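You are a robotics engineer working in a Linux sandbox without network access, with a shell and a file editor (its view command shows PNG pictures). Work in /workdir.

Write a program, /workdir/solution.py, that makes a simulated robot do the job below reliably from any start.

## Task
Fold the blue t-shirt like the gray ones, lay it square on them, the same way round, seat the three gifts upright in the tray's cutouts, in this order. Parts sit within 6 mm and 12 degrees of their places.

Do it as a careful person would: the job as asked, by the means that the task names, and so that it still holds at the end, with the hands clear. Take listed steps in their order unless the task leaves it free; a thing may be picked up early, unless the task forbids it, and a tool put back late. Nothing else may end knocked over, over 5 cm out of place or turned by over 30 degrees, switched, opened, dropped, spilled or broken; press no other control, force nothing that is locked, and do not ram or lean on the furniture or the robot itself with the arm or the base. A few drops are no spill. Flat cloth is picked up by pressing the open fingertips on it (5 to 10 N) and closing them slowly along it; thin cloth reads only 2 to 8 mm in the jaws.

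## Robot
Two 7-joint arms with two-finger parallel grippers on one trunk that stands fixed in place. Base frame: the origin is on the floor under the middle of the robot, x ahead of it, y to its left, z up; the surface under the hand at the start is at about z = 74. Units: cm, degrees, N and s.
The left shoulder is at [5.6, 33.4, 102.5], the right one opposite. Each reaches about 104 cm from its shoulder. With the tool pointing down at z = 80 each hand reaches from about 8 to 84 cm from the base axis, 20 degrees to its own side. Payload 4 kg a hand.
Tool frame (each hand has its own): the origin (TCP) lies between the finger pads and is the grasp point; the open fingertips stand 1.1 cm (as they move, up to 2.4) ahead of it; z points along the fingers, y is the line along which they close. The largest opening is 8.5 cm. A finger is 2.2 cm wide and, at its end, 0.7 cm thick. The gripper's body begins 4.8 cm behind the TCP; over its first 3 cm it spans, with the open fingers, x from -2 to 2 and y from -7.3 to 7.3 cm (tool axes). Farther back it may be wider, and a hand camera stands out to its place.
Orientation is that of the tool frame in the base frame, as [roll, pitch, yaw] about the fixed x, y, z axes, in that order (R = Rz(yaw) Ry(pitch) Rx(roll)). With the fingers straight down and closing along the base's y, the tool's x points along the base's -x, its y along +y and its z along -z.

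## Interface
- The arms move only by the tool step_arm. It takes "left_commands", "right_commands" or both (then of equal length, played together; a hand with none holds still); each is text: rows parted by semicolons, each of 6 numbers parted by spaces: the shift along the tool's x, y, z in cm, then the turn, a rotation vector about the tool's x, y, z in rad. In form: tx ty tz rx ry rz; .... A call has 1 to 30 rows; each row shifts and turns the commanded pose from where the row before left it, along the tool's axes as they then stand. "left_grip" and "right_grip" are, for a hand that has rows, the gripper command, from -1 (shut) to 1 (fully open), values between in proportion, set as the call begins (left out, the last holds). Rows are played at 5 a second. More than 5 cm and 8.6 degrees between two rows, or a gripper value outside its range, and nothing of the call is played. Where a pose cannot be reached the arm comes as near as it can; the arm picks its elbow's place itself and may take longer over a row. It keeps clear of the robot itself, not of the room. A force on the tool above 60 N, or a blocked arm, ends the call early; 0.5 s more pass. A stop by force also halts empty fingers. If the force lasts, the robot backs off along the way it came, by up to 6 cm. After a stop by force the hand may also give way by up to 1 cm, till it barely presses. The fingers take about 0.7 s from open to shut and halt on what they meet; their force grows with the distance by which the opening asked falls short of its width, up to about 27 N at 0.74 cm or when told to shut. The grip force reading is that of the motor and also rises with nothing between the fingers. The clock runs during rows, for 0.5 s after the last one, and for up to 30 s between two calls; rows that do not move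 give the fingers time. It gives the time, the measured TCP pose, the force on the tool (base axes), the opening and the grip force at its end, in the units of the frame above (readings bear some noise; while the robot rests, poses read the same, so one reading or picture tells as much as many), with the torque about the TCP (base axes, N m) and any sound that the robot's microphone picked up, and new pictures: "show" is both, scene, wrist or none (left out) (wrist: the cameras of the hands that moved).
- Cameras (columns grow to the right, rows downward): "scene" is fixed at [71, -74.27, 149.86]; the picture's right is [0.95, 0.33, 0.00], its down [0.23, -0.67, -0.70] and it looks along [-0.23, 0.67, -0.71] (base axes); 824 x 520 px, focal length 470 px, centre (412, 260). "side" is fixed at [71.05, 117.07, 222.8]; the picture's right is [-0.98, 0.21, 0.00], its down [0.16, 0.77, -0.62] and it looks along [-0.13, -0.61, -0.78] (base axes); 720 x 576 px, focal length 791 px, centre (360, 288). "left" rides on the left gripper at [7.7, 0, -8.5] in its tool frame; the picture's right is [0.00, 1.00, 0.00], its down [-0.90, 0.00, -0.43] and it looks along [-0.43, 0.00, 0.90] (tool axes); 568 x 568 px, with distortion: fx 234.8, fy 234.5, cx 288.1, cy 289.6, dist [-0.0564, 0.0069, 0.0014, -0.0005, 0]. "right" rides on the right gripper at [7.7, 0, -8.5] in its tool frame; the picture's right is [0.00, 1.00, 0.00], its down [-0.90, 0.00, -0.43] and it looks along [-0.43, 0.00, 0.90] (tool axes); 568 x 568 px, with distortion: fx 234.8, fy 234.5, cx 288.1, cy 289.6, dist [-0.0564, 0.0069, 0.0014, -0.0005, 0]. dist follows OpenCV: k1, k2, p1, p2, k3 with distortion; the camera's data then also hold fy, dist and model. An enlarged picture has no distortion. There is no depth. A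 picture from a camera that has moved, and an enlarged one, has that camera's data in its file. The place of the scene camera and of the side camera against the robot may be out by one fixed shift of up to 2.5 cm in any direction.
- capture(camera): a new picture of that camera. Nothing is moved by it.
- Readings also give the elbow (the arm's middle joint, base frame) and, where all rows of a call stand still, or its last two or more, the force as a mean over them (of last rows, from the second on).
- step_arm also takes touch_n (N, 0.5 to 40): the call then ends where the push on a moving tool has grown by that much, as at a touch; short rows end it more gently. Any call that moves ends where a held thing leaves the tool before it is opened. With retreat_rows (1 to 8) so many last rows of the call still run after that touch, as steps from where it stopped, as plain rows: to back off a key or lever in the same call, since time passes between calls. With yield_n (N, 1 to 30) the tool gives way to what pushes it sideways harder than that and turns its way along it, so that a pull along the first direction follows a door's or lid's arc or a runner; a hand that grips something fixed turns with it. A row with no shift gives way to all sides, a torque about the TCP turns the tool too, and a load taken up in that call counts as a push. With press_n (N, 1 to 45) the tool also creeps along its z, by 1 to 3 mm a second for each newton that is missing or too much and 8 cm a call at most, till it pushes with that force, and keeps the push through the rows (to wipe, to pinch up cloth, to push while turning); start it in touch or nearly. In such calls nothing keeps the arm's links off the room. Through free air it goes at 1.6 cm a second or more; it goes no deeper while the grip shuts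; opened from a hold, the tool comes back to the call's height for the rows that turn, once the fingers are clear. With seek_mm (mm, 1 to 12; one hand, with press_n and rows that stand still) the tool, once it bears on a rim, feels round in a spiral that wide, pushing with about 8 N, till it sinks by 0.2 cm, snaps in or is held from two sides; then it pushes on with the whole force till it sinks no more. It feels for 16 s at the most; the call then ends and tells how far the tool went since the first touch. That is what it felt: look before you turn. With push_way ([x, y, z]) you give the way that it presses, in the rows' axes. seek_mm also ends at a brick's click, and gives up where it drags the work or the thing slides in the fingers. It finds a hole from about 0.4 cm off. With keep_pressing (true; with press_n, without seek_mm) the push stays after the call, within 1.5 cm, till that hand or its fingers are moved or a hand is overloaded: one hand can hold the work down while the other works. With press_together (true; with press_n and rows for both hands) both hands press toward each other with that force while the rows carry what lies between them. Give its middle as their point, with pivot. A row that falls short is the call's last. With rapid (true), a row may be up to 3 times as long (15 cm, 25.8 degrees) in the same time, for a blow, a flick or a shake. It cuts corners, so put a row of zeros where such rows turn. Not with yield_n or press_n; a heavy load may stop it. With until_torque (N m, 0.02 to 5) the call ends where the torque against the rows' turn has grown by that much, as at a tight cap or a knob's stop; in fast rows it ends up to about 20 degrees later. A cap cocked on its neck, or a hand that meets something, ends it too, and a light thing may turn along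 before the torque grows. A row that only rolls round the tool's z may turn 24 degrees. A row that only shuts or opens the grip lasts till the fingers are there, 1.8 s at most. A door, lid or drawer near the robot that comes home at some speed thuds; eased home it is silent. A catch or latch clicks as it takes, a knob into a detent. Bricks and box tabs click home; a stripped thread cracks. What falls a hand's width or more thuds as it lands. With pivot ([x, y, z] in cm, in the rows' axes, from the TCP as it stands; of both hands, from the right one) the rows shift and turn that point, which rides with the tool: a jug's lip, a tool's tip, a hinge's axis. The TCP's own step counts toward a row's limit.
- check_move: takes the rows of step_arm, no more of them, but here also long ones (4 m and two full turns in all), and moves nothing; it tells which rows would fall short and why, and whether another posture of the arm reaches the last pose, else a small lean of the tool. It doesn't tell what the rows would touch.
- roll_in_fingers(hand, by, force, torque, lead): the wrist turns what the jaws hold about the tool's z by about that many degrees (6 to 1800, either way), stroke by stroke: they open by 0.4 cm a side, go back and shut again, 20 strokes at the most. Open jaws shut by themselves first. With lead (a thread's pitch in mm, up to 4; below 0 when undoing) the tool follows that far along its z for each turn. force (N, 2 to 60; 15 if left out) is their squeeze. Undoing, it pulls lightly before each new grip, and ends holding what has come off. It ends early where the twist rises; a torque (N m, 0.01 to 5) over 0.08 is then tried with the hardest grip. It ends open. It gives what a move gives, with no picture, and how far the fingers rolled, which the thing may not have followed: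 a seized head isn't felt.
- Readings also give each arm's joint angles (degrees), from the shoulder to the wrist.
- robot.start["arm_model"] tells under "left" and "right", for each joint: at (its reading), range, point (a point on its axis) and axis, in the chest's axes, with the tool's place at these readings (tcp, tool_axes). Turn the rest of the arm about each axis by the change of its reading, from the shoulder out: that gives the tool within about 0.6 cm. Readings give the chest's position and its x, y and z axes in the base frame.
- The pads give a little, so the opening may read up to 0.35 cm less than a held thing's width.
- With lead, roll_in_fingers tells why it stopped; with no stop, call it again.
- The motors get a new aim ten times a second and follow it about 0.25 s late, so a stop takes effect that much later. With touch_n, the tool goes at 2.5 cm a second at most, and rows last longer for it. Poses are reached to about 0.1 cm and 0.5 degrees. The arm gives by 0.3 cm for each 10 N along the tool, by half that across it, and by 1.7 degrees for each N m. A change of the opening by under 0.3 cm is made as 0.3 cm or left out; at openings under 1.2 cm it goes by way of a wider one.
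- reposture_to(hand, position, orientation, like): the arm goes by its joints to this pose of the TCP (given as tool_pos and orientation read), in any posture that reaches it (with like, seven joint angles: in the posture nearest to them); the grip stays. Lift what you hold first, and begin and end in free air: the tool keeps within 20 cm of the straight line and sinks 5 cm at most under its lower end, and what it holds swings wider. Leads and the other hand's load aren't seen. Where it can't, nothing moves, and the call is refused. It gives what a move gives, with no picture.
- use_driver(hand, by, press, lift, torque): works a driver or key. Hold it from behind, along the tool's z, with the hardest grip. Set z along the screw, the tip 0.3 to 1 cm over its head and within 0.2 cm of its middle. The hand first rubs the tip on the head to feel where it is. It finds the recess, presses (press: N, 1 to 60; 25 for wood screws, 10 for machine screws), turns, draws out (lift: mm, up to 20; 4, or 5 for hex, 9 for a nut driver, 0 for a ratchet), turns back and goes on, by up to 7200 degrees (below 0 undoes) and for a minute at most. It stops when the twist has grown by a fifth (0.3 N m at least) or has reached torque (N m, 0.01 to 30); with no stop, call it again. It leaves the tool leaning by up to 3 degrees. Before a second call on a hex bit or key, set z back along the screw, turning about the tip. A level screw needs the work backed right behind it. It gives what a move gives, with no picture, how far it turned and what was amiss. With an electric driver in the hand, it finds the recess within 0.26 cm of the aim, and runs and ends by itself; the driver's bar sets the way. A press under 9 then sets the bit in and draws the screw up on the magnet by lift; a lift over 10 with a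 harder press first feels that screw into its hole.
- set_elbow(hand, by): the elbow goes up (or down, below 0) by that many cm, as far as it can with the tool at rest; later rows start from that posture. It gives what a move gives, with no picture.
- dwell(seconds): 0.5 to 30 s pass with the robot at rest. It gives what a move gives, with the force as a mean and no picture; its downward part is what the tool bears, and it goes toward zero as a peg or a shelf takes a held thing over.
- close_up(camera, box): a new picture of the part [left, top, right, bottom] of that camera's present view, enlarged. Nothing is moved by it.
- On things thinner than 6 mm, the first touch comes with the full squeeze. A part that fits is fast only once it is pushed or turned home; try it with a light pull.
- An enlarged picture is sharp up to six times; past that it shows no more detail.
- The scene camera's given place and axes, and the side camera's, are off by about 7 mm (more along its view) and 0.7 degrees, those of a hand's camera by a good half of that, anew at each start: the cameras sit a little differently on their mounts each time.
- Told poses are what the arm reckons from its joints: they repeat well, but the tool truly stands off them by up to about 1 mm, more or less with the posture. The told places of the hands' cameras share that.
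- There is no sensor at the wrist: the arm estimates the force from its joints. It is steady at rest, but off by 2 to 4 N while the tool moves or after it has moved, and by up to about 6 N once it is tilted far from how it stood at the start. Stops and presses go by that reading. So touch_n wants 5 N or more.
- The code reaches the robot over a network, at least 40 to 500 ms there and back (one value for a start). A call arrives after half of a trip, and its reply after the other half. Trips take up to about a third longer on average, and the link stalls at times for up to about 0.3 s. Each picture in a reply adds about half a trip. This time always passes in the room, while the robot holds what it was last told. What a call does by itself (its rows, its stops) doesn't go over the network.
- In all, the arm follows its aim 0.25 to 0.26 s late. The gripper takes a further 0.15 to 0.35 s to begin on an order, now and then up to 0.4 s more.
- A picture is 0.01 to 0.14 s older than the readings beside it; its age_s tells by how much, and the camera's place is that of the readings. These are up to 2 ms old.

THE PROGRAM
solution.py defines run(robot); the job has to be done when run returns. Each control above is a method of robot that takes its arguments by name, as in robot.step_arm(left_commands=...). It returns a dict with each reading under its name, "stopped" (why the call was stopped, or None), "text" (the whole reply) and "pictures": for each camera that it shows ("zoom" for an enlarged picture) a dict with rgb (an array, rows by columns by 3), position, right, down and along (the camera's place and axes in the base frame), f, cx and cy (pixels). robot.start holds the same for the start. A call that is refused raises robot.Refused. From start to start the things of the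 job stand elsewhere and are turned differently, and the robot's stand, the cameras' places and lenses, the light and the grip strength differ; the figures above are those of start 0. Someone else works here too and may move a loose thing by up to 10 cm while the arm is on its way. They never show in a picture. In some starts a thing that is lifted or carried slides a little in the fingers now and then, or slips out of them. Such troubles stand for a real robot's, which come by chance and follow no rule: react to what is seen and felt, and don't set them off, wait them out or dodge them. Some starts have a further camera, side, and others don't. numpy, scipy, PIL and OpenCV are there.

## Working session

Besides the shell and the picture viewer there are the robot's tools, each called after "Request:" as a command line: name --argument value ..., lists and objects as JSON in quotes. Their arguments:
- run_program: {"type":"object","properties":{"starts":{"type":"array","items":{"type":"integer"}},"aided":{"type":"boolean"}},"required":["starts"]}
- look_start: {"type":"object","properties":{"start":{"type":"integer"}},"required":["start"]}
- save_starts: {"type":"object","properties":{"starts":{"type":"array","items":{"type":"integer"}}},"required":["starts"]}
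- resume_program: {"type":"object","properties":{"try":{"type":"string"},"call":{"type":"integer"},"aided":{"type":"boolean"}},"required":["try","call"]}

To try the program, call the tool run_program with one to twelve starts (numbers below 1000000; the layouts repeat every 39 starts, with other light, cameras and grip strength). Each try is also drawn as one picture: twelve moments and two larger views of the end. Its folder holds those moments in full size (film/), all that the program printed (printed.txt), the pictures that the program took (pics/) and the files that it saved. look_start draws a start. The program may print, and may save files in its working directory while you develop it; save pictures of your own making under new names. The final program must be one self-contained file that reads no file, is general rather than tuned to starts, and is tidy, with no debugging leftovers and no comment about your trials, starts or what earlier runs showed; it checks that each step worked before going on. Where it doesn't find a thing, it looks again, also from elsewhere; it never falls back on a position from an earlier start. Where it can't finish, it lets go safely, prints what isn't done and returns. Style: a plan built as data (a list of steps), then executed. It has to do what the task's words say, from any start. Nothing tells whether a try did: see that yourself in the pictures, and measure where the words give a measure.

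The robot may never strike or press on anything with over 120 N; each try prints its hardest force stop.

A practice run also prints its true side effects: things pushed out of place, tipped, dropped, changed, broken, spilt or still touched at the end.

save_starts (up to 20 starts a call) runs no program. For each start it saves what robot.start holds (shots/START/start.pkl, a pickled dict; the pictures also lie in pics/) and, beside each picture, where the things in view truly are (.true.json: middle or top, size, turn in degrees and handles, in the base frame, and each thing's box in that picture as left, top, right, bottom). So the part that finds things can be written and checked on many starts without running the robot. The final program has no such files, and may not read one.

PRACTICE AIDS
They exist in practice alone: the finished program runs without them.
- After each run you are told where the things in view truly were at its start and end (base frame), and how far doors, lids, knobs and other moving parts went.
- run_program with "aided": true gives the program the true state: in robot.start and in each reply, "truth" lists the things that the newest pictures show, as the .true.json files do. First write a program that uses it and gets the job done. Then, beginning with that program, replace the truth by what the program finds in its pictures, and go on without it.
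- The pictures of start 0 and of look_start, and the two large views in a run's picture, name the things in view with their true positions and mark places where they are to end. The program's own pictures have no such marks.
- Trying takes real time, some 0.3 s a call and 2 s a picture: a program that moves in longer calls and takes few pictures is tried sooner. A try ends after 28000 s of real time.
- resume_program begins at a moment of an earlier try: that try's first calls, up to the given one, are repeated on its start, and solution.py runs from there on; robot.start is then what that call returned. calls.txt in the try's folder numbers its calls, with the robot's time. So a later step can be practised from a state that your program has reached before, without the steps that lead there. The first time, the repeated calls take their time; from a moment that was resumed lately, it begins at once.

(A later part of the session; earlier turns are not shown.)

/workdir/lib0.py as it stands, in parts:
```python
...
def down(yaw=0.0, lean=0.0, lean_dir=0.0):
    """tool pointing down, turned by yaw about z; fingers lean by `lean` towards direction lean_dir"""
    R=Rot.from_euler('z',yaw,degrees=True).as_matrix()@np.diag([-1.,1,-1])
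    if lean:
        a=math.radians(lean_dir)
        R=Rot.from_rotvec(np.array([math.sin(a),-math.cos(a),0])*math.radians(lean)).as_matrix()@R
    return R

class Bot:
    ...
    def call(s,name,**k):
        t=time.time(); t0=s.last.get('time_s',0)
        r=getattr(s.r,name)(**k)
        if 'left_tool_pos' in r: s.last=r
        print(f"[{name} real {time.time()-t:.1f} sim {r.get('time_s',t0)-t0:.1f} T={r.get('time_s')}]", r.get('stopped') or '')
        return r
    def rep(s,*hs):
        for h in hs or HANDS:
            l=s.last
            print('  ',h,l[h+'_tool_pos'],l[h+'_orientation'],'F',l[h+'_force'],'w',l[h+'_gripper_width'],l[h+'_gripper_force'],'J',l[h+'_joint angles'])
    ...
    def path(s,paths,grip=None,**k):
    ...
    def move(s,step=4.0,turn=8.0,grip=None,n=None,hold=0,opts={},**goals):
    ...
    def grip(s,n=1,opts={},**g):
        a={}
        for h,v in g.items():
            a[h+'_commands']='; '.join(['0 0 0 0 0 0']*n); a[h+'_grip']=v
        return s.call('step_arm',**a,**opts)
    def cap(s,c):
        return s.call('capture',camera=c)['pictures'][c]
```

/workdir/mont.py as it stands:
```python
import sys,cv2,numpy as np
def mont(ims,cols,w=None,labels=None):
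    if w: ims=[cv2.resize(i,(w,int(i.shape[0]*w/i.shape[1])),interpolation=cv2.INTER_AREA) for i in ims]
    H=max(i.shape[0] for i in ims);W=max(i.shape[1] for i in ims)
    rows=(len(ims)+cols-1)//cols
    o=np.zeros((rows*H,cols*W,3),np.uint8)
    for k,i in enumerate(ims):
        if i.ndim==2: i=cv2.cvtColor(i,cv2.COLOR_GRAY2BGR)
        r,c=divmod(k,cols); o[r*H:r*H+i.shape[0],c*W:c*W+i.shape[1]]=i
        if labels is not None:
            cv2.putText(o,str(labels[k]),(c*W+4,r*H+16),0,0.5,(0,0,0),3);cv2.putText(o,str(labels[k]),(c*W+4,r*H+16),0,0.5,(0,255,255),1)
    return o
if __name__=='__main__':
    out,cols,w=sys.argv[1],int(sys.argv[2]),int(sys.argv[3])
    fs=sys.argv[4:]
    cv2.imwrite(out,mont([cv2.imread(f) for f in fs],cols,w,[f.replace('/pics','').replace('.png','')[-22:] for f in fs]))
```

View /workdir/v/a.png

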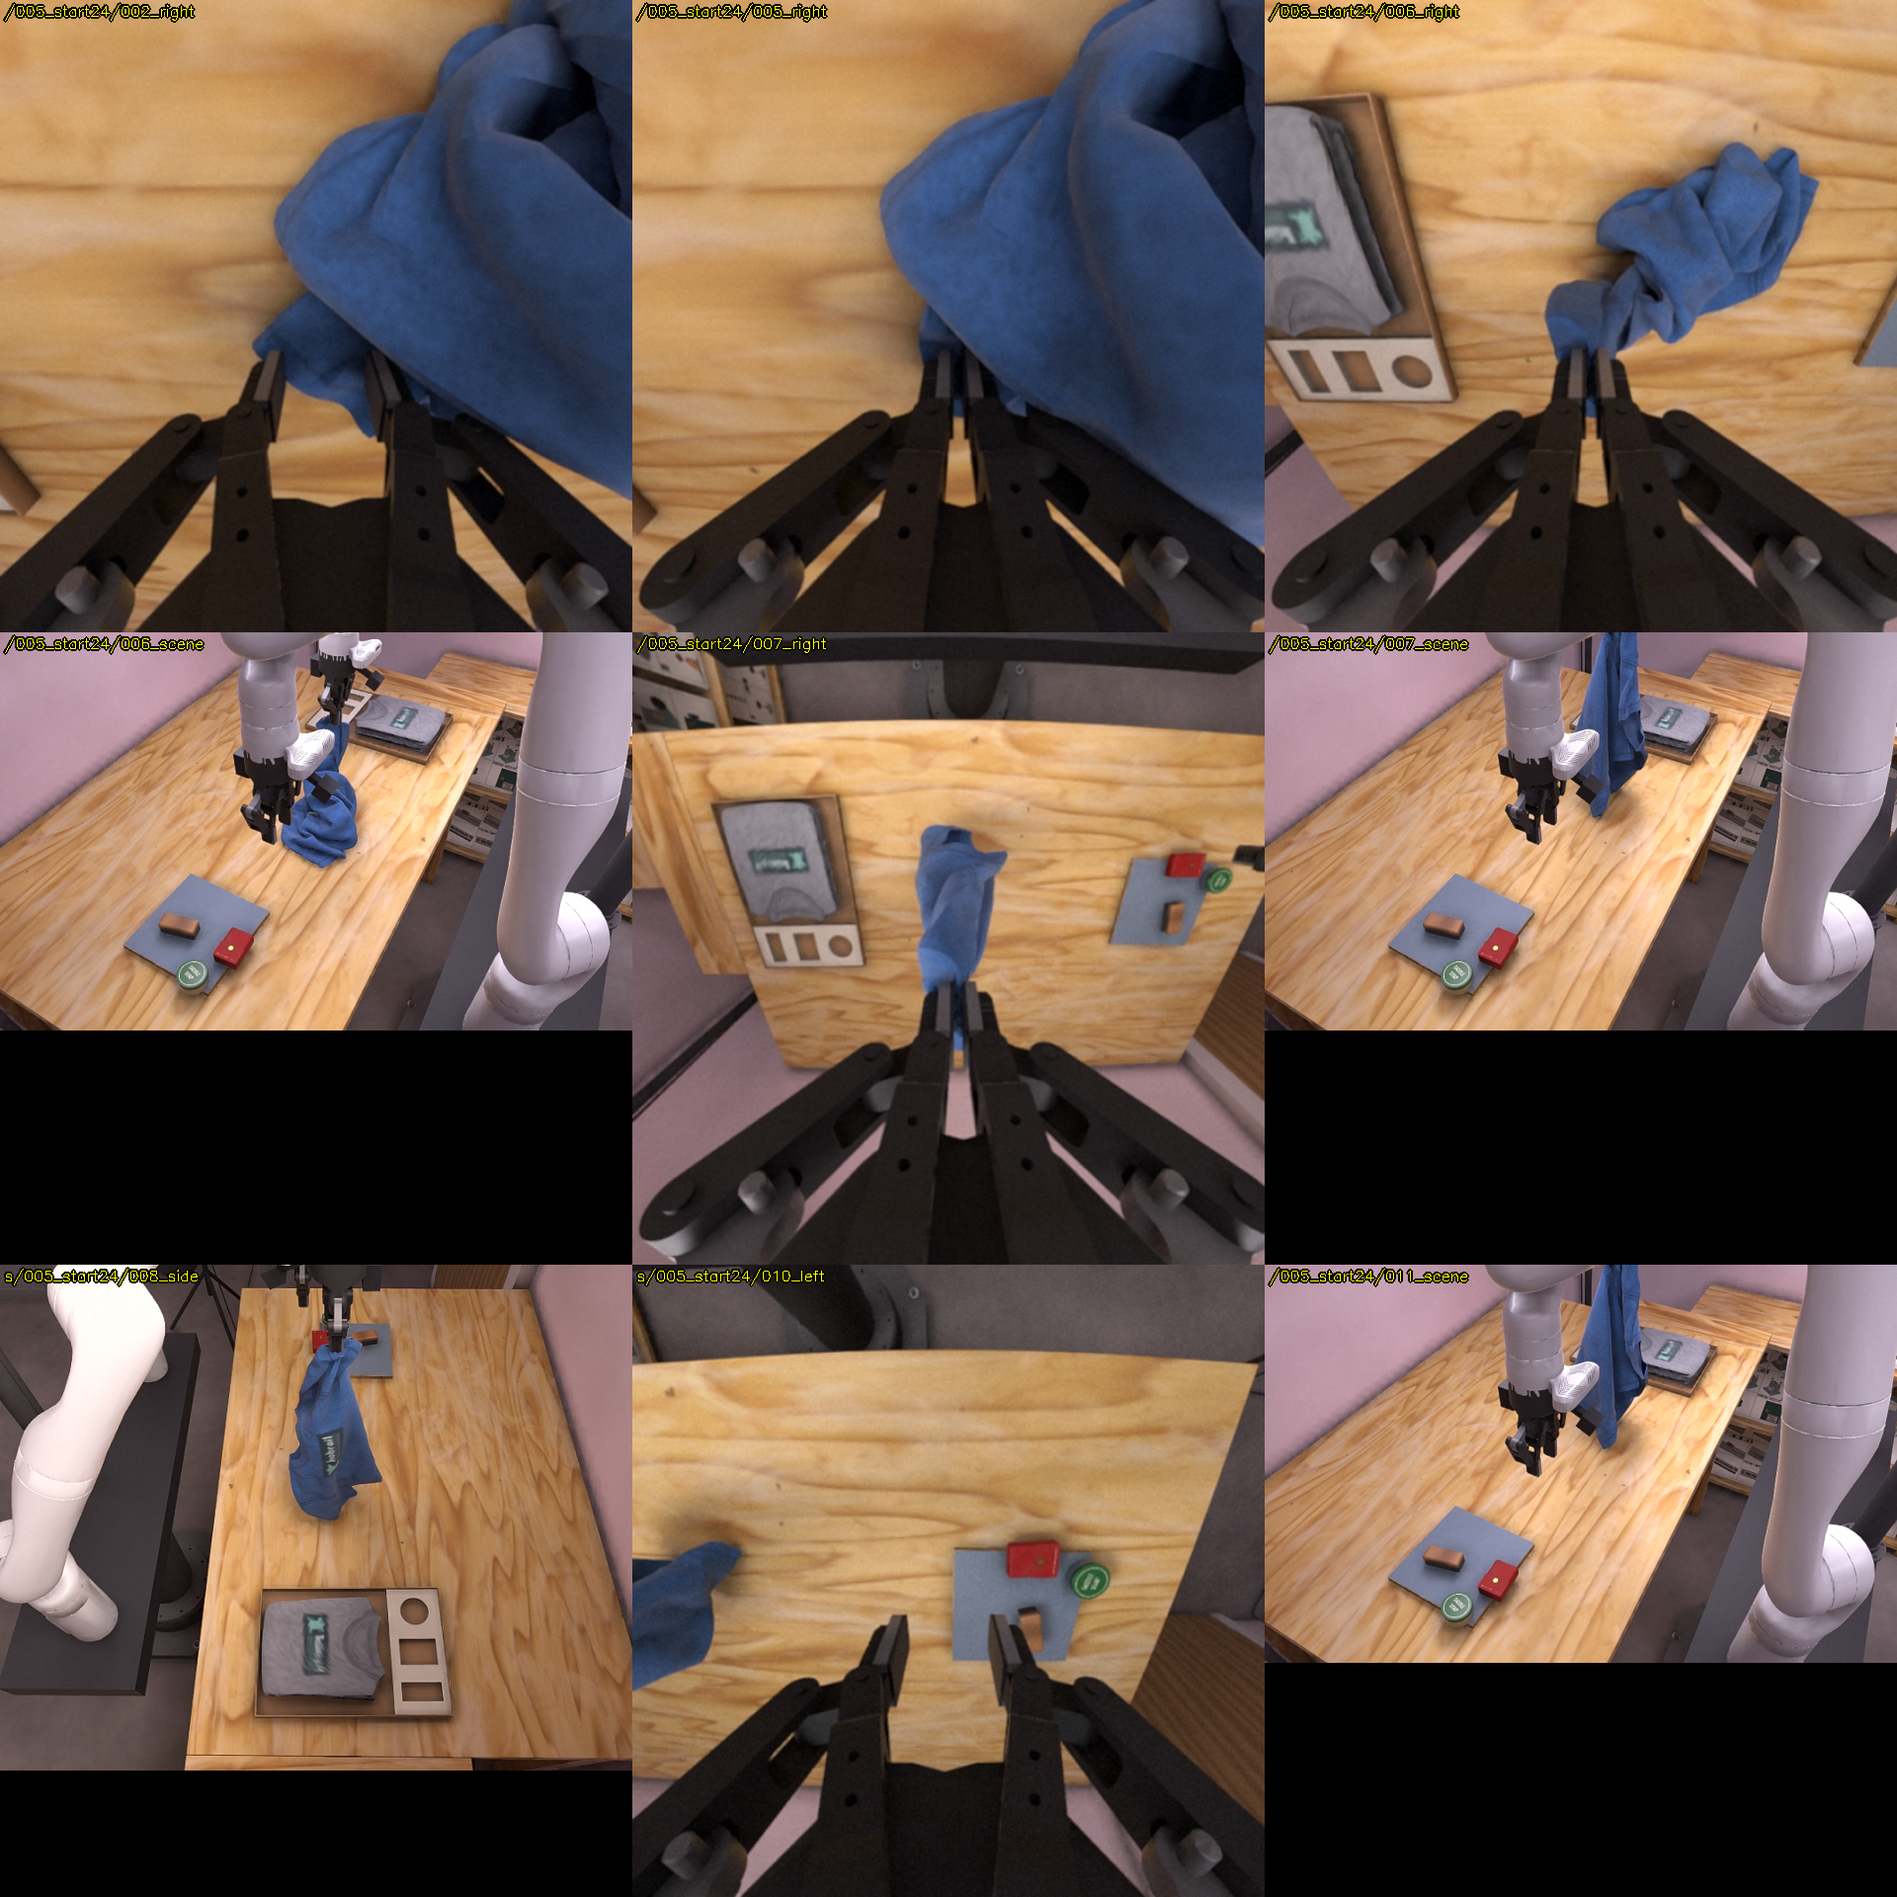

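```bash
cd /workdir; cat > geo.py <<'E'
import numpy as np, cv2, json
def load(path):
    p=json.load(open(path.replace('.png','.json')))
    p={k:(np.array(v,float) if isinstance(v,list) else v) for k,v in p.items()}
    p['rgb']=cv2.imread(path)[:,:,::-1].copy()
    return p
def project(p,X):
    d=np.asarray(X,float)-p['position']
    z=d@p['along']; zz=np.where(z>1e-3,z,np.nan)
    x=d@p['right']/zz; y=d@p['down']/zz
    if p.get('dist') is not None:
        k1,k2,p1,p2,k3=p['dist']; r2=x*x+y*y
        k=1+r2*(k1+r2*(k2+r2*k3))
        x,y=x*k+2*p1*x*y+p2*(r2+2*x*x), y*k+p1*(r2+2*y*y)+2*p2*x*y
    return np.stack([p['cx']+p['f']*x,p['cy']+p.get('fy',p['f'])*y],-1)
def rays(p,uv):
    uv=np.asarray(uv,float)
    x0=(uv[...,0]-p['cx'])/p['f']; y0=(uv[...,1]-p['cy'])/p.get('fy',p['f'])
    x,y=x0,y0
    if p.get('dist') is not None:
        k1,k2,p1,p2,k3=p['dist']
        for _ in range(12):
            r2=x*x+y*y; k=1+r2*(k1+r2*(k2+r2*k3))
            x,y=(x0-2*p1*x*y-p2*(r2+2*x*x))/k,(y0-p1*(r2+2*y*y)-2*p2*x*y)/k
    return x[...,None]*p['right']+y[...,None]*p['down']+p['along']
def onplane(p,uv,z):
    r=rays(p,uv); t=(z-p['position'][2])/r[...,2]
    return p['position']+r*t[...,None]
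def ortho(p,z,x0,x1,y0,y1,ppc):
    """rows = x, cols = y (as the hand camera sees it)"""
    xs=x0+(np.arange(int((x1-x0)*ppc))+.5)/ppc; ys=y0+(np.arange(int((y1-y0)*ppc))+.5)/ppc
    X=np.stack(np.broadcast_arrays(xs[:,None],ys[None,:],np.float64(z)),-1)
    uv=np.nan_to_num(project(p,X),nan=-1e4).astype(np.float32)
    return cv2.remap(p['rgb'],uv[...,0],uv[...,1],cv2.INTER_LINEAR)
def grid(im,x0,y0,ppc,step=10):
    im=im.copy()
    for x in range(int(np.ceil(x0/step))*step,int(x0+im.shape[0]/ppc)+1,step):
        r=int((x-x0)*ppc); im[r:r+1,::3]=0; cv2.putText(im,str(x),(0,r),0,0.4,(255,0,0),1)
    for y in range(int(np.ceil(y0/step))*step,int(y0+im.shape[1]/ppc)+1,step):
        c=int((y-y0)*ppc); im[::3,c:c+1]=0; cv2.putText(im,str(y),(c,10),0,0.4,(255,0,0),1)
    return im
def save(n,im): cv2.imwrite(n,im[:,:,::-1] if im.ndim==3 else im)
E
python3 - <<'E'
from geo import *
from mont import mont
p=load('runs/004_start0/pics/003_zoom.png')
save('v/a.png',grid(ortho(p,74.3,38,68,-10,22,28),38,-10,28,2))
ims=[]
for s in range(39):
    L=ortho(load(f'shots/{s}/pics/000_left.png'),74,10,110,-80,90,2.2)
    R=ortho(load(f'shots/{s}/pics/000_right.png'),74,10,110,-80,90,2.2)
    c=int((80+(load(f'shots/{s}/pics/000_left.png')['position'][1]+load(f'shots/{s}/pics/000_right.png')['position'][1])/2)*2.2)
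    R[:,c:]=L[:,c:]
    ims.append(grid(R,10,-80,2.2,20))
save('v/b.png',mont(ims,5,labels=range(39)))
E
```

```text
(no output)
```

View /workdir/v/a.png

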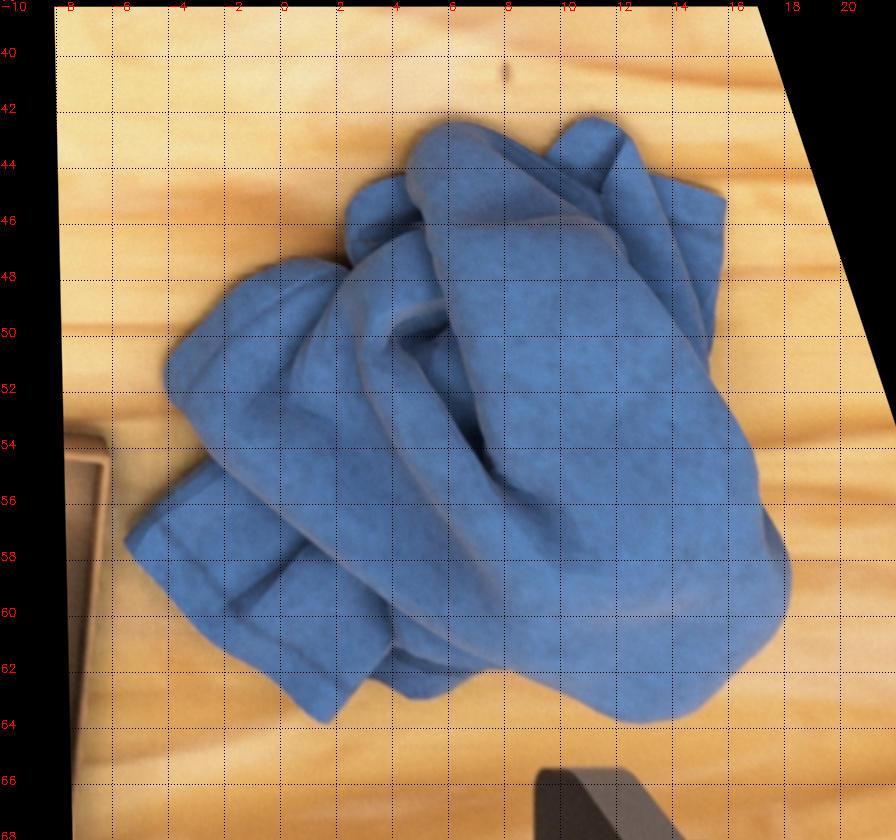

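View /workdir/v/b.png

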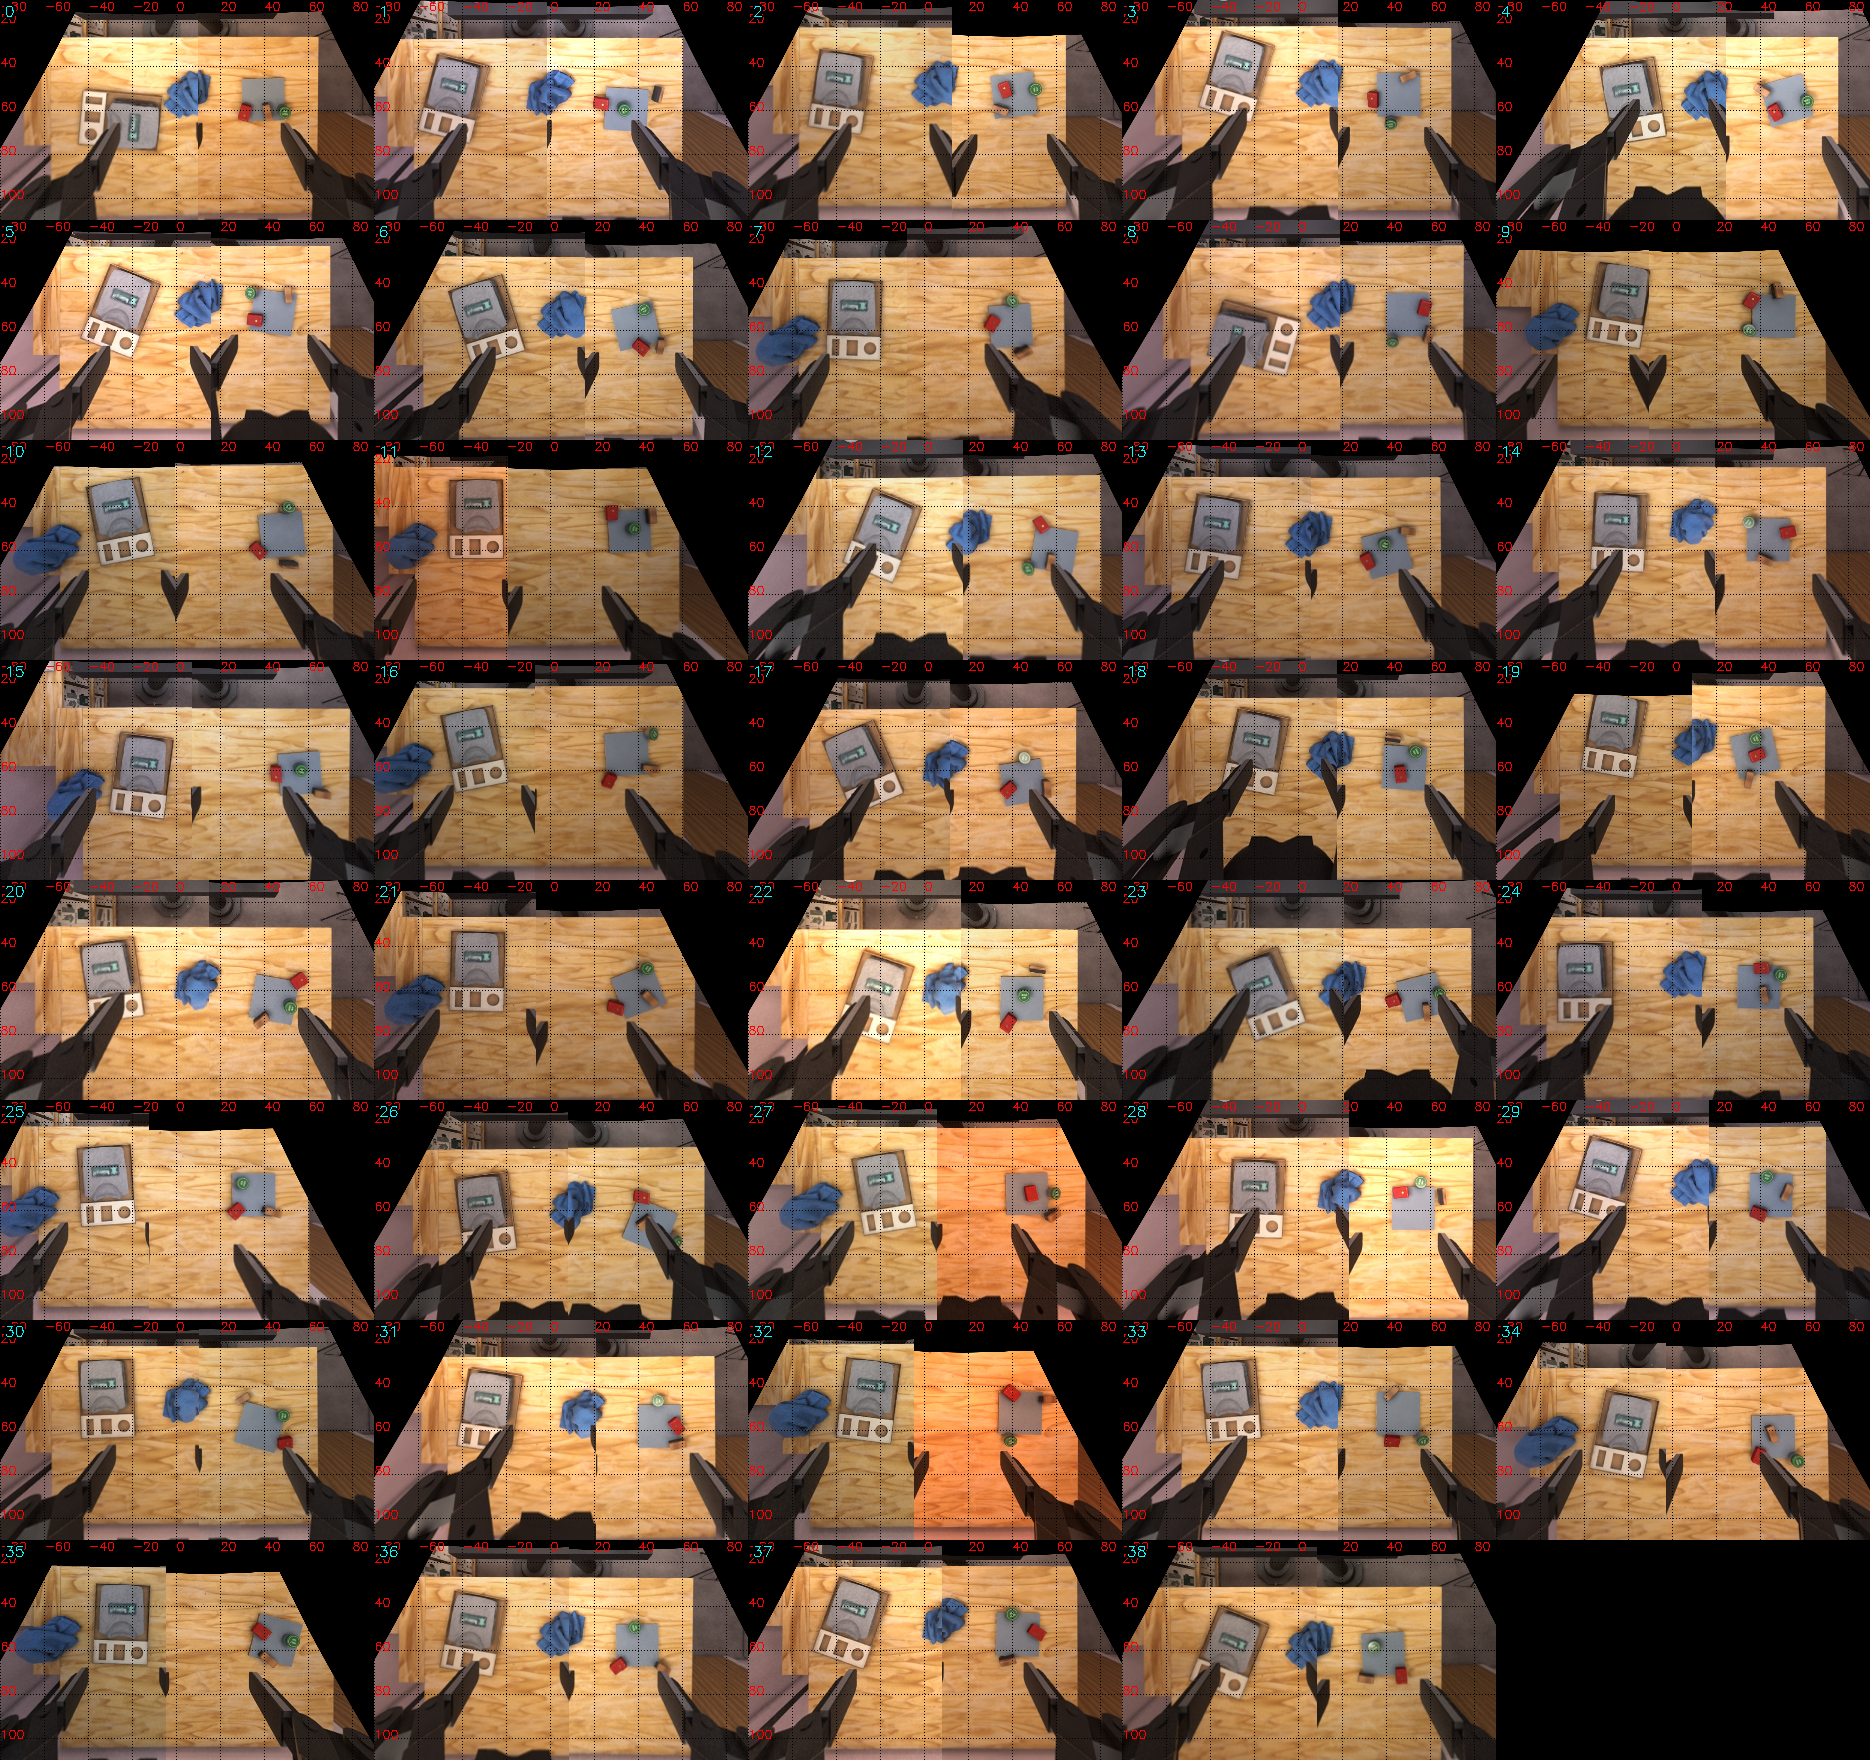

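```bash
cd /workdir; cat > exp.py <<'E'
from lib0 import *
import os
def shirt(r):
    for t in r.get('truth',[]):
        if t['name'].startswith('blue'): print('   TRUTH',{k:v for k,v in t.items() if k in('own_corners','neck','lies_open','top_z')})
def gv(w): return w/8.5*2-1
def run(robot):
    st=int(os.getcwd().split('start')[-1])
    print('wall',time.time()%10000)
    b=Bot(robot)
    b.move(right=([58.5,-3.5,92],down(0)),left=([46.0,15.4,92],down(0)),grip={'right':gv(3),'left':gv(2.5)})
    b.rep()
    b.move(right=([58.3,-3.8,76.4],down(0)),left=([46.0,15.2,76.4],down(0)))
    b.rep()
    r=b.grip(n=1,right=-1,left=-1)
    b.rep()
    b.move(right=[54,-6,95],left=[50,18,95])
    b.rep()
    r=b.move(right=([50,-14,116],down(0)),left=([50,25,116],down(0)),opts=dict(show='both'))
    b.rep();shirt(r)
    b.cap('side')
    if st==24:
        P=[(60,110),(64,100),(60,90),(50,82),(40,79),(34,78)]
    else:
        P=[(42,110),(38,100),(42,90),(52,82),(62,79),(68,78)]
    paths={'left':[],'right':[]}
    last=np.array([50,116.])
    for q in P:
        q=np.array(q,float); n=math.ceil(np.linalg.norm(q-last)/4.5)
        for i in range(1,n+1):
            x,z=last+(q-last)*i/n
            paths['left'].append((np.array([x,25,z]),down(0)));paths['right'].append((np.array([x,-14,z]),down(0)))
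        last=q
    r=b.path(paths,show='scene');shirt(r);b.rep()
    b.grip(left=gv(4),right=gv(4))
    r=b.move(right=([52,-5,116],down(0)),left=([45,35,110],down(0)),grip=dict(left=1,right=1),opts=dict(show='both'));shirt(r)
    b.call('dwell',seconds=1)
    b.call('dwell',seconds=1)
    b.call('close_up',camera='right',box=[180,120,480,420])
    print('wall',time.time()%10000)
E
```

```text
(no output)
```

Request:
run_program --starts '[24,13]' --aided true

```text
start 24: the program ran to its end; ended at 27 s after 12 calls; force stops 0; side effects: none; picture: runs/006_start24/film.png
truly, at the start (base frame, cm): blue t-shirt middle [52.3, 5.9, 77.2], its own corners (two of the hem, then the upper outer ends) [[44.4, 5.5, 74.1], [51.6, 6.4, 74.1], [57.2, -3.9, 74.1], [46.8, 13.6, 74.1]], the middle of its top edge [60.7, 3.7, 74.5], 21% lying open; gift tray middle [55.9, -38.8, 74.9], turned -89.0 degrees; soap tin middle [52.5, 48.5, 76.5], turned 167.0 degrees; coin purse middle [49.8, 40.7, 76.3], turned 4.0 degrees; suede brush middle [60.9, 41.8, 76.5], turned -77.0 degrees; gift board middle [58.6, 39.7, 74.6], turned -91.0 degrees; folded gray t-shirt middle [50.5, -38.9, 77.5], turned -89.0 degrees; folded gray t-shirt middle [51.2, -38.9, 75.4], turned -90.0 degrees
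truly, at the end (base frame, cm): blue t-shirt middle [45.3, 4.9, 75.0], its own corners (two of the hem, then the upper outer ends) [[57.6, 19.5, 74.1], [55.8, -11.7, 74.2], [32.6, -12.8, 75.1], [35.5, 25.0, 74.4]], the middle of its top edge [46.6, 3.3, 74.6], 54% lying open; gift tray middle [55.9, -38.8, 74.9], turned -89.0 degrees; soap tin middle [52.5, 48.5, 76.5], turned 167.0 degrees; coin purse middle [49.8, 40.7, 76.3], turned 4.0 degrees; suede brush middle [60.9, 41.8, 76.5], turned -77.0 degrees; gift board middle [58.6, 39.7, 74.6], turned -91.0 degrees
7 sim 2.6 T=2.6] 
   left [46.0, 15.44, 91.98] [-179.9, -0.1, 180.0] F [0.3, 2.2, 1.0] w 2.52 0.1 J [65.1, 37.6, 66.6, 100.9, -37.5, 67.3, -167.3]
   right [58.56, -3.41, 92.13] [179.9, 0.0, -179.9] F [0.7, -1.0, -0.4] w 3.04 0.0 J [20.6, 47.3, -19.4, 60.0, 14.6, 74.8, 142.1]
[step_arm real 3.8 sim 1.4 T=4.0] 
   left [46.09, 15.24, 76.62] [179.8, 0.0, 180.0] F [1.4, 1.0, 3.4] w 2.52 0.2 J [57.1, 51.1, 52.4, 109.1, -54.4, 49.0, -155.4]
   right [58.29, -3.81, 76.72] [179.8, 0.1, -179.9] F [-0.8, -1.0, 5.2] w 3.04 0.8 J [20.2, 57.0, -18.1, 70.9, 18.4, 54.7, 139.0]
[step_arm real 61.4 sim 5.7 T=9.7] 
   left [46.05, 15.2, 76.63] [180.0, 0.2, 180.0] F [0.9, -0.6, 5.7] w 0.2 33.9 J [57.0, 50.9, 52.3, 109.4, -54.7, 48.7, -155.1]
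   right [58.29, -3.7, 76.76] [179.9, 0.2, 179.9] F [-2.0, 0.2, 7.9] w 0.36 8.8 J [20.4, 57.0, -18.0, 70.8, 18.5, 54.7, 138.6]
[step_arm real 17.6 sim 2.3 T=12.0] 
   left [50.04, 17.96, 94.73] [179.9, 0.1, 180.0] F [0.3, 1.1, -0.1] w 0.2 33.4 J [57.7, 37.9, 65.2, 92.7, -35.6, 72.7, -166.1]
   right [53.98, -6.13, 94.39] [-179.8, 0.0, 179.8] F [-0.7, -1.9, -0.5] w 0.32 9.0 J [18.0, 39.2, -21.2, 71.9, 14.1, 71.5, 140.6]
[step_arm real 10.7 sim 2.0 T=14.0] 
   left [49.92, 25.04, 116.05] [179.8, 0.1, 180.0] F [0.5, 0.6, 0.8] w 0.2 33.8 J [48.3, 27.4, 70.3, 64.4, -26.4, 104.0, -167.2]
   right [50.02, -14.07, 116.16] [-179.9, 0.1, 179.8] F [-0.4, -0.4, 0.8] w 0.32 9.0 J [10.9, 25.7, -23.8, 54.1, 10.4, 101.8, 149.4]
   TRUTH {'top_z': 114.8, 'own_corners': [[50.4, 18.8, 81.0], [49.0, -11.3, 82.6], [49.0, -14.0, 113.6], [50.4, 25.6, 112.0]], 'lies_open': 0.23, 'neck': [54.9, 3.4, 100.9]}
[capture real 2.1 sim 0.0 T=None] 
[step_arm real 17.9 sim 4.5 T=18.5] 
   TRUTH {'top_z': 77.9, 'own_corners': [[57.6, 19.5, 74.1], [55.8, -11.7, 74.2], [33.0, -13.9, 75.4], [35.0, 24.8, 74.3]], 'lies_open': 0.54, 'neck': [46.6, 3.3, 74.8]}
   left [33.94, 24.88, 78.1] [-179.8, -0.2, 179.9] F [1.4, 0.8, 0.4] w 0.2 34.0 J [54.7, 39.0, 54.9, 136.2, -61.6, 36.1, -130.4]
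   right [33.98, -13.96, 77.96] [179.7, 0.0, -179.7] F [0.5, -0.4, 0.1] w 0.32 9.1 J [23.2, 33.1, -14.2, 126.2, 19.9, 22.5, 126.7]
[step_arm real 5.4 sim 1.5 T=20.0] 
[step_arm real 6.2 sim 2.9 T=22.9] 
   TRUTH {'top_z': 78.0, 'own_corners': [[57.6, 19.5, 74.1], [55.8, -11.7, 74.2], [32.6, -12.8, 75.1], [35.5, 25.0, 74.4]], 'lies_open': 0.54, 'neck': [46.6, 3.3, 74.6]}
[dwell real 0.9 sim 1.9 T=24.8] 
[dwell real 0.7 sim 1.6 T=26.4] 
[close_up real 0.9 sim 0.0 T=None] 
wall 3173.7926964759827

start 13: the program ran to its end; ended at 27 s after 12 calls; force stops 0; side effects: none; picture: runs/006_start13/film.png
truly, at the start (base frame, cm): blue t-shirt middle [52.3, 5.9, 77.2], its own corners (two of the hem, then the upper outer ends) [[44.4, 5.5, 74.1], [51.6, 6.4, 74.1], [57.2, -3.9, 74.1], [46.8, 13.6, 74.1]], the middle of its top edge [60.7, 3.7, 74.5], 21% lying open; gift tray middle [53.4, -35.6, 74.9], turned -99.0 degrees; soap tin middle [56.0, 38.5, 76.5], turned -113.0 degrees; coin purse middle [63.4, 31.4, 76.3], turned 119.0 degrees; suede brush middle [50.7, 48.4, 76.3], turned 172.0 degrees; folded gray t-shirt middle [48.1, -34.9, 77.5], turned -98.0 degrees; gift board middle [60.9, 40.1, 74.6], turned -75.0 degrees; folded gray t-shirt middle [48.6, -35.6, 75.4], turned -99.0 degrees
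truly, at the end (base frame, cm): blue t-shirt middle [56.5, 5.4, 75.0], its own corners (two of the hem, then the upper outer ends) [[48.5, 19.2, 74.2], [43.1, -10.5, 74.2], [66.2, -15.2, 75.2], [68.2, 26.4, 74.1]], the middle of its top edge [56.6, 5.4, 74.2], 59% lying open; gift tray middle [53.4, -35.6, 74.9], turned -99.0 degrees; soap tin middle [56.0, 38.5, 76.5], turned -113.0 degrees; coin purse middle [63.4, 31.4, 76.3], turned 119.0 degrees; suede brush middle [50.7, 48.4, 76.3], turned 172.0 degrees; gift board middle [60.9, 40.1, 74.6], turned -75.0 degrees
8 T=2.8] 
   left [46.01, 15.46, 91.98] [-180.0, 0.2, -179.8] F [-0.3, -0.7, 0.7] w 2.48 0.0 J [-14.5, 39.7, -62.3, 98.2, 38.4, 66.1, 120.9]
   right [58.49, -3.49, 92.15] [179.9, 0.1, 179.9] F [-1.4, -0.1, -0.6] w 3.05 0.1 J [14.5, 49.9, -34.7, 60.1, 26.5, 77.0, 135.0]
[step_arm real 5.0 sim 1.4 T=4.2] 
   left [45.93, 15.13, 76.62] [-179.8, -0.1, 179.7] F [-0.2, -0.2, 4.7] w 2.48 0.3 J [-6.5, 52.4, -48.4, 106.8, 53.6, 47.0, 109.5]
   right [58.4, -3.74, 76.77] [179.9, 0.1, 179.9] F [0.6, 0.6, 8.8] w 3.08 0.5 J [14.5, 59.8, -30.9, 70.1, 31.5, 58.1, 130.8]
[step_arm real 57.7 sim 5.6 T=9.8] 
   left [45.97, 14.99, 76.64] [180.0, 0.0, 179.7] F [-1.3, -2.1, 6.6] w 0.24 29.5 J [-6.1, 52.4, -48.3, 106.5, 53.6, 47.3, 109.3]
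   right [58.43, -3.61, 76.86] [179.8, 0.2, -179.8] F [-0.6, 0.6, 10.0] w 0.41 5.3 J [14.6, 59.7, -31.0, 70.0, 31.6, 58.2, 131.0]
[step_arm real 13.8 sim 1.6 T=11.4] 
   left [49.94, 18.2, 94.62] [179.8, -0.2, 179.7] F [0.0, -0.4, -0.9] w 0.24 29.8 J [-17.2, 40.9, -62.5, 89.9, 37.4, 72.8, 129.1]
   right [53.96, -6.19, 94.57] [-179.8, 0.0, -179.9] F [0.0, -0.3, -0.1] w 0.35 4.3 J [10.4, 42.2, -37.0, 71.5, 25.0, 74.2, 133.3]
[step_arm real 15.0 sim 2.5 T=13.9] 
   left [50.01, 25.04, 116.04] [180.0, 0.1, -179.8] F [-0.3, -0.1, -0.7] w 0.24 29.6 J [-23.8, 31.3, -69.2, 61.1, 30.2, 104.6, 145.9]
   right [50.05, -13.92, 115.71] [-179.8, -0.2, -179.9] F [1.1, 0.7, 0.9] w 0.35 4.9 J [3.5, 28.7, -40.7, 54.2, 18.8, 102.9, 143.8]
   TRUTH {'top_z': 114.3, 'own_corners': [[51.9, 19.3, 80.9], [47.7, -10.6, 82.0], [49.0, -13.8, 112.9], [50.6, 25.7, 112.0]], 'lies_open': 0.2, 'neck': [52.1, 5.2, 99.7]}
[capture real 1.8 sim 0.0 T=None] 
[step_arm real 20.2 sim 5.1 T=19.0] 
   TRUTH {'top_z': 78.1, 'own_corners': [[48.5, 19.2, 74.2], [43.1, -10.5, 74.2], [66.9, -13.8, 75.3], [68.2, 26.3, 74.6]], 'lies_open': 0.58, 'neck': [56.6, 5.4, 74.3]}
   left [67.89, 24.87, 78.0] [-179.8, 0.0, 179.7] F [-0.7, -1.1, -0.7] w 0.24 30.1 J [-11.6, 66.3, -47.7, 62.4, 46.4, 68.8, 147.3]
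   right [67.99, -13.89, 78.14] [179.6, 0.1, 179.6] F [-0.6, 0.3, 0.8] w 0.35 4.9 J [5.5, 64.2, -30.1, 55.3, 29.0, 66.6, 147.7]
[step_arm real 4.3 sim 1.5 T=20.5] 
[step_arm real 7.7 sim 2.8 T=23.3] 
   TRUTH {'top_z': 78.0, 'own_corners': [[48.5, 19.2, 74.2], [43.1, -10.5, 74.2], [66.2, -15.2, 75.2], [68.2, 26.4, 74.1]], 'lies_open': 0.59, 'neck': [56.6, 5.4, 74.2]}
[dwell real 0.8 sim 1.8 T=25.1] 
[dwell real 0.7 sim 1.5 T=26.6] 
[close_up real 0.8 sim 0.0 T=None] 
wall 3175.698541164398
```

```bash
cd /workdir; cat runs/006*/printed.txt
```

```text
wall 3044.4695358276367
[step_arm real 3.4 sim 2.8 T=2.8] 
   left [46.01, 15.46, 91.98] [-180.0, 0.2, -179.8] F [-0.3, -0.7, 0.7] w 2.48 0.0 J [-14.5, 39.7, -62.3, 98.2, 38.4, 66.1, 120.9]
   right [58.49, -3.49, 92.15] [179.9, 0.1, 179.9] F [-1.4, -0.1, -0.6] w 3.05 0.1 J [14.5, 49.9, -34.7, 60.1, 26.5, 77.0, 135.0]
[step_arm real 5.0 sim 1.4 T=4.2] 
   left [45.93, 15.13, 76.62] [-179.8, -0.1, 179.7] F [-0.2, -0.2, 4.7] w 2.48 0.3 J [-6.5, 52.4, -48.4, 106.8, 53.6, 47.0, 109.5]
   right [58.4, -3.74, 76.77] [179.9, 0.1, 179.9] F [0.6, 0.6, 8.8] w 3.08 0.5 J [14.5, 59.8, -30.9, 70.1, 31.5, 58.1, 130.8]
[step_arm real 57.7 sim 5.6 T=9.8] 
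   left [45.97, 14.99, 76.64] [180.0, 0.0, 179.7] F [-1.3, -2.1, 6.6] w 0.24 29.5 J [-6.1, 52.4, -48.3, 106.5, 53.6, 47.3, 109.3]
   right [58.43, -3.61, 76.86] [179.8, 0.2, -179.8] F [-0.6, 0.6, 10.0] w 0.41 5.3 J [14.6, 59.7, -31.0, 70.0, 31.6, 58.2, 131.0]
[step_arm real 13.8 sim 1.6 T=11.4] 
   left [49.94, 18.2, 94.62] [179.8, -0.2, 179.7] F [0.0, -0.4, -0.9] w 0.24 29.8 J [-17.2, 40.9, -62.5, 89.9, 37.4, 72.8, 129.1]
   right [53.96, -6.19, 94.57] [-179.8, 0.0, -179.9] F [0.0, -0.3, -0.1] w 0.35 4.3 J [10.4, 42.2, -37.0, 71.5, 25.0, 74.2, 133.3]
[step_arm real 15.0 sim 2.5 T=13.9] 
   left [50.01, 25.04, 116.04] [180.0, 0.1, -179.8] F [-0.3, -0.1, -0.7] w 0.24 29.6 J [-23.8, 31.3, -69.2, 61.1, 30.2, 104.6, 145.9]
   right [50.05, -13.92, 115.71] [-179.8, -0.2, -179.9] F [1.1, 0.7, 0.9] w 0.35 4.9 J [3.5, 28.7, -40.7, 54.2, 18.8, 102.9, 143.8]
   TRUTH {'top_z': 114.3, 'own_corners': [[51.9, 19.3, 80.9], [47.7, -10.6, 82.0], [49.0, -13.8, 112.9], [50.6, 25.7, 112.0]], 'lies_open': 0.2, 'neck': [52.1, 5.2, 99.7]}
[capture real 1.8 sim 0.0 T=None] 
[step_arm real 20.2 sim 5.1 T=19.0] 
   TRUTH {'top_z': 78.1, 'own_corners': [[48.5, 19.2, 74.2], [43.1, -10.5, 74.2], [66.9, -13.8, 75.3], [68.2, 26.3, 74.6]], 'lies_open': 0.58, 'neck': [56.6, 5.4, 74.3]}
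   left [67.89, 24.87, 78.0] [-179.8, 0.0, 179.7] F [-0.7, -1.1, -0.7] w 0.24 30.1 J [-11.6, 66.3, -47.7, 62.4, 46.4, 68.8, 147.3]
   right [67.99, -13.89, 78.14] [179.6, 0.1, 179.6] F [-0.6, 0.3, 0.8] w 0.35 4.9 J [5.5, 64.2, -30.1, 55.3, 29.0, 66.6, 147.7]
[step_arm real 4.3 sim 1.5 T=20.5] 
[step_arm real 7.7 sim 2.8 T=23.3] 
   TRUTH {'top_z': 78.0, 'own_corners': [[48.5, 19.2, 74.2], [43.1, -10.5, 74.2], [66.2, -15.2, 75.2], [68.2, 26.4, 74.1]], 'lies_open': 0.59, 'neck': [56.6, 5.4, 74.2]}
[dwell real 0.8 sim 1.8 T=25.1] 
[dwell real 0.7 sim 1.5 T=26.6] 
[close_up real 0.8 sim 0.0 T=None] 
wall 3175.698541164398
wall 3043.4406287670135
[step_arm real 2.7 sim 2.6 T=2.6] 
   left [46.0, 15.44, 91.98] [-179.9, -0.1, 180.0] F [0.3, 2.2, 1.0] w 2.52 0.1 J [65.1, 37.6, 66.6, 100.9, -37.5, 67.3, -167.3]
   right [58.56, -3.41, 92.13] [179.9, 0.0, -179.9] F [0.7, -1.0, -0.4] w 3.04 0.0 J [20.6, 47.3, -19.4, 60.0, 14.6, 74.8, 142.1]
[step_arm real 3.8 sim 1.4 T=4.0] 
   left [46.09, 15.24, 76.62] [179.8, 0.0, 180.0] F [1.4, 1.0, 3.4] w 2.52 0.2 J [57.1, 51.1, 52.4, 109.1, -54.4, 49.0, -155.4]
   right [58.29, -3.81, 76.72] [179.8, 0.1, -179.9] F [-0.8, -1.0, 5.2] w 3.04 0.8 J [20.2, 57.0, -18.1, 70.9, 18.4, 54.7, 139.0]
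[step_arm real 61.4 sim 5.7 T=9.7] 
   left [46.05, 15.2, 76.63] [180.0, 0.2, 180.0] F [0.9, -0.6, 5.7] w 0.2 33.9 J [57.0, 50.9, 52.3, 109.4, -54.7, 48.7, -155.1]
   right [58.29, -3.7, 76.76] [179.9, 0.2, 179.9] F [-2.0, 0.2, 7.9] w 0.36 8.8 J [20.4, 57.0, -18.0, 70.8, 18.5, 54.7, 138.6]
[step_arm real 17.6 sim 2.3 T=12.0] 
   left [50.04, 17.96, 94.73] [179.9, 0.1, 180.0] F [0.3, 1.1, -0.1] w 0.2 33.4 J [57.7, 37.9, 65.2, 92.7, -35.6, 72.7, -166.1]
   right [53.98, -6.13, 94.39] [-179.8, 0.0, 179.8] F [-0.7, -1.9, -0.5] w 0.32 9.0 J [18.0, 39.2, -21.2, 71.9, 14.1, 71.5, 140.6]
[step_arm real 10.7 sim 2.0 T=14.0] 
   left [49.92, 25.04, 116.05] [179.8, 0.1, 180.0] F [0.5, 0.6, 0.8] w 0.2 33.8 J [48.3, 27.4, 70.3, 64.4, -26.4, 104.0, -167.2]
   right [50.02, -14.07, 116.16] [-179.9, 0.1, 179.8] F [-0.4, -0.4, 0.8] w 0.32 9.0 J [10.9, 25.7, -23.8, 54.1, 10.4, 101.8, 149.4]
   TRUTH {'top_z': 114.8, 'own_corners': [[50.4, 18.8, 81.0], [49.0, -11.3, 82.6], [49.0, -14.0, 113.6], [50.4, 25.6, 112.0]], 'lies_open': 0.23, 'neck': [54.9, 3.4, 100.9]}
[capture real 2.1 sim 0.0 T=None] 
[step_arm real 17.9 sim 4.5 T=18.5] 
   TRUTH {'top_z': 77.9, 'own_corners': [[57.6, 19.5, 74.1], [55.8, -11.7, 74.2], [33.0, -13.9, 75.4], [35.0, 24.8, 74.3]], 'lies_open': 0.54, 'neck': [46.6, 3.3, 74.8]}
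   left [33.94, 24.88, 78.1] [-179.8, -0.2, 179.9] F [1.4, 0.8, 0.4] w 0.2 34.0 J [54.7, 39.0, 54.9, 136.2, -61.6, 36.1, -130.4]
   right [33.98, -13.96, 77.96] [179.7, 0.0, -179.7] F [0.5, -0.4, 0.1] w 0.32 9.1 J [23.2, 33.1, -14.2, 126.2, 19.9, 22.5, 126.7]
[step_arm real 5.4 sim 1.5 T=20.0] 
[step_arm real 6.2 sim 2.9 T=22.9] 
   TRUTH {'top_z': 78.0, 'own_corners': [[57.6, 19.5, 74.1], [55.8, -11.7, 74.2], [32.6, -12.8, 75.1], [35.5, 25.0, 74.4]], 'lies_open': 0.54, 'neck': [46.6, 3.3, 74.6]}
[dwell real 0.9 sim 1.9 T=24.8] 
[dwell real 0.7 sim 1.6 T=26.4] 
[close_up real 0.9 sim 0.0 T=None] 
wall 3173.7926964759827
```

```bash
cd /workdir; ls runs/006_start24/pics/*.png | grep -v 000_ | xargs -n1 basename | tr '\n' ' '; python3 mont.py v/a.png 4 480 $(ls runs/006_start24/pics/*.png runs/006_start13/pics/*.png | grep -v '000_\|left')
```

```text
006_left.png 006_right.png 006_scene.png 007_side.png 008_scene.png 010_left.png 010_right.png 010_scene.png 013_zoom.png 
```

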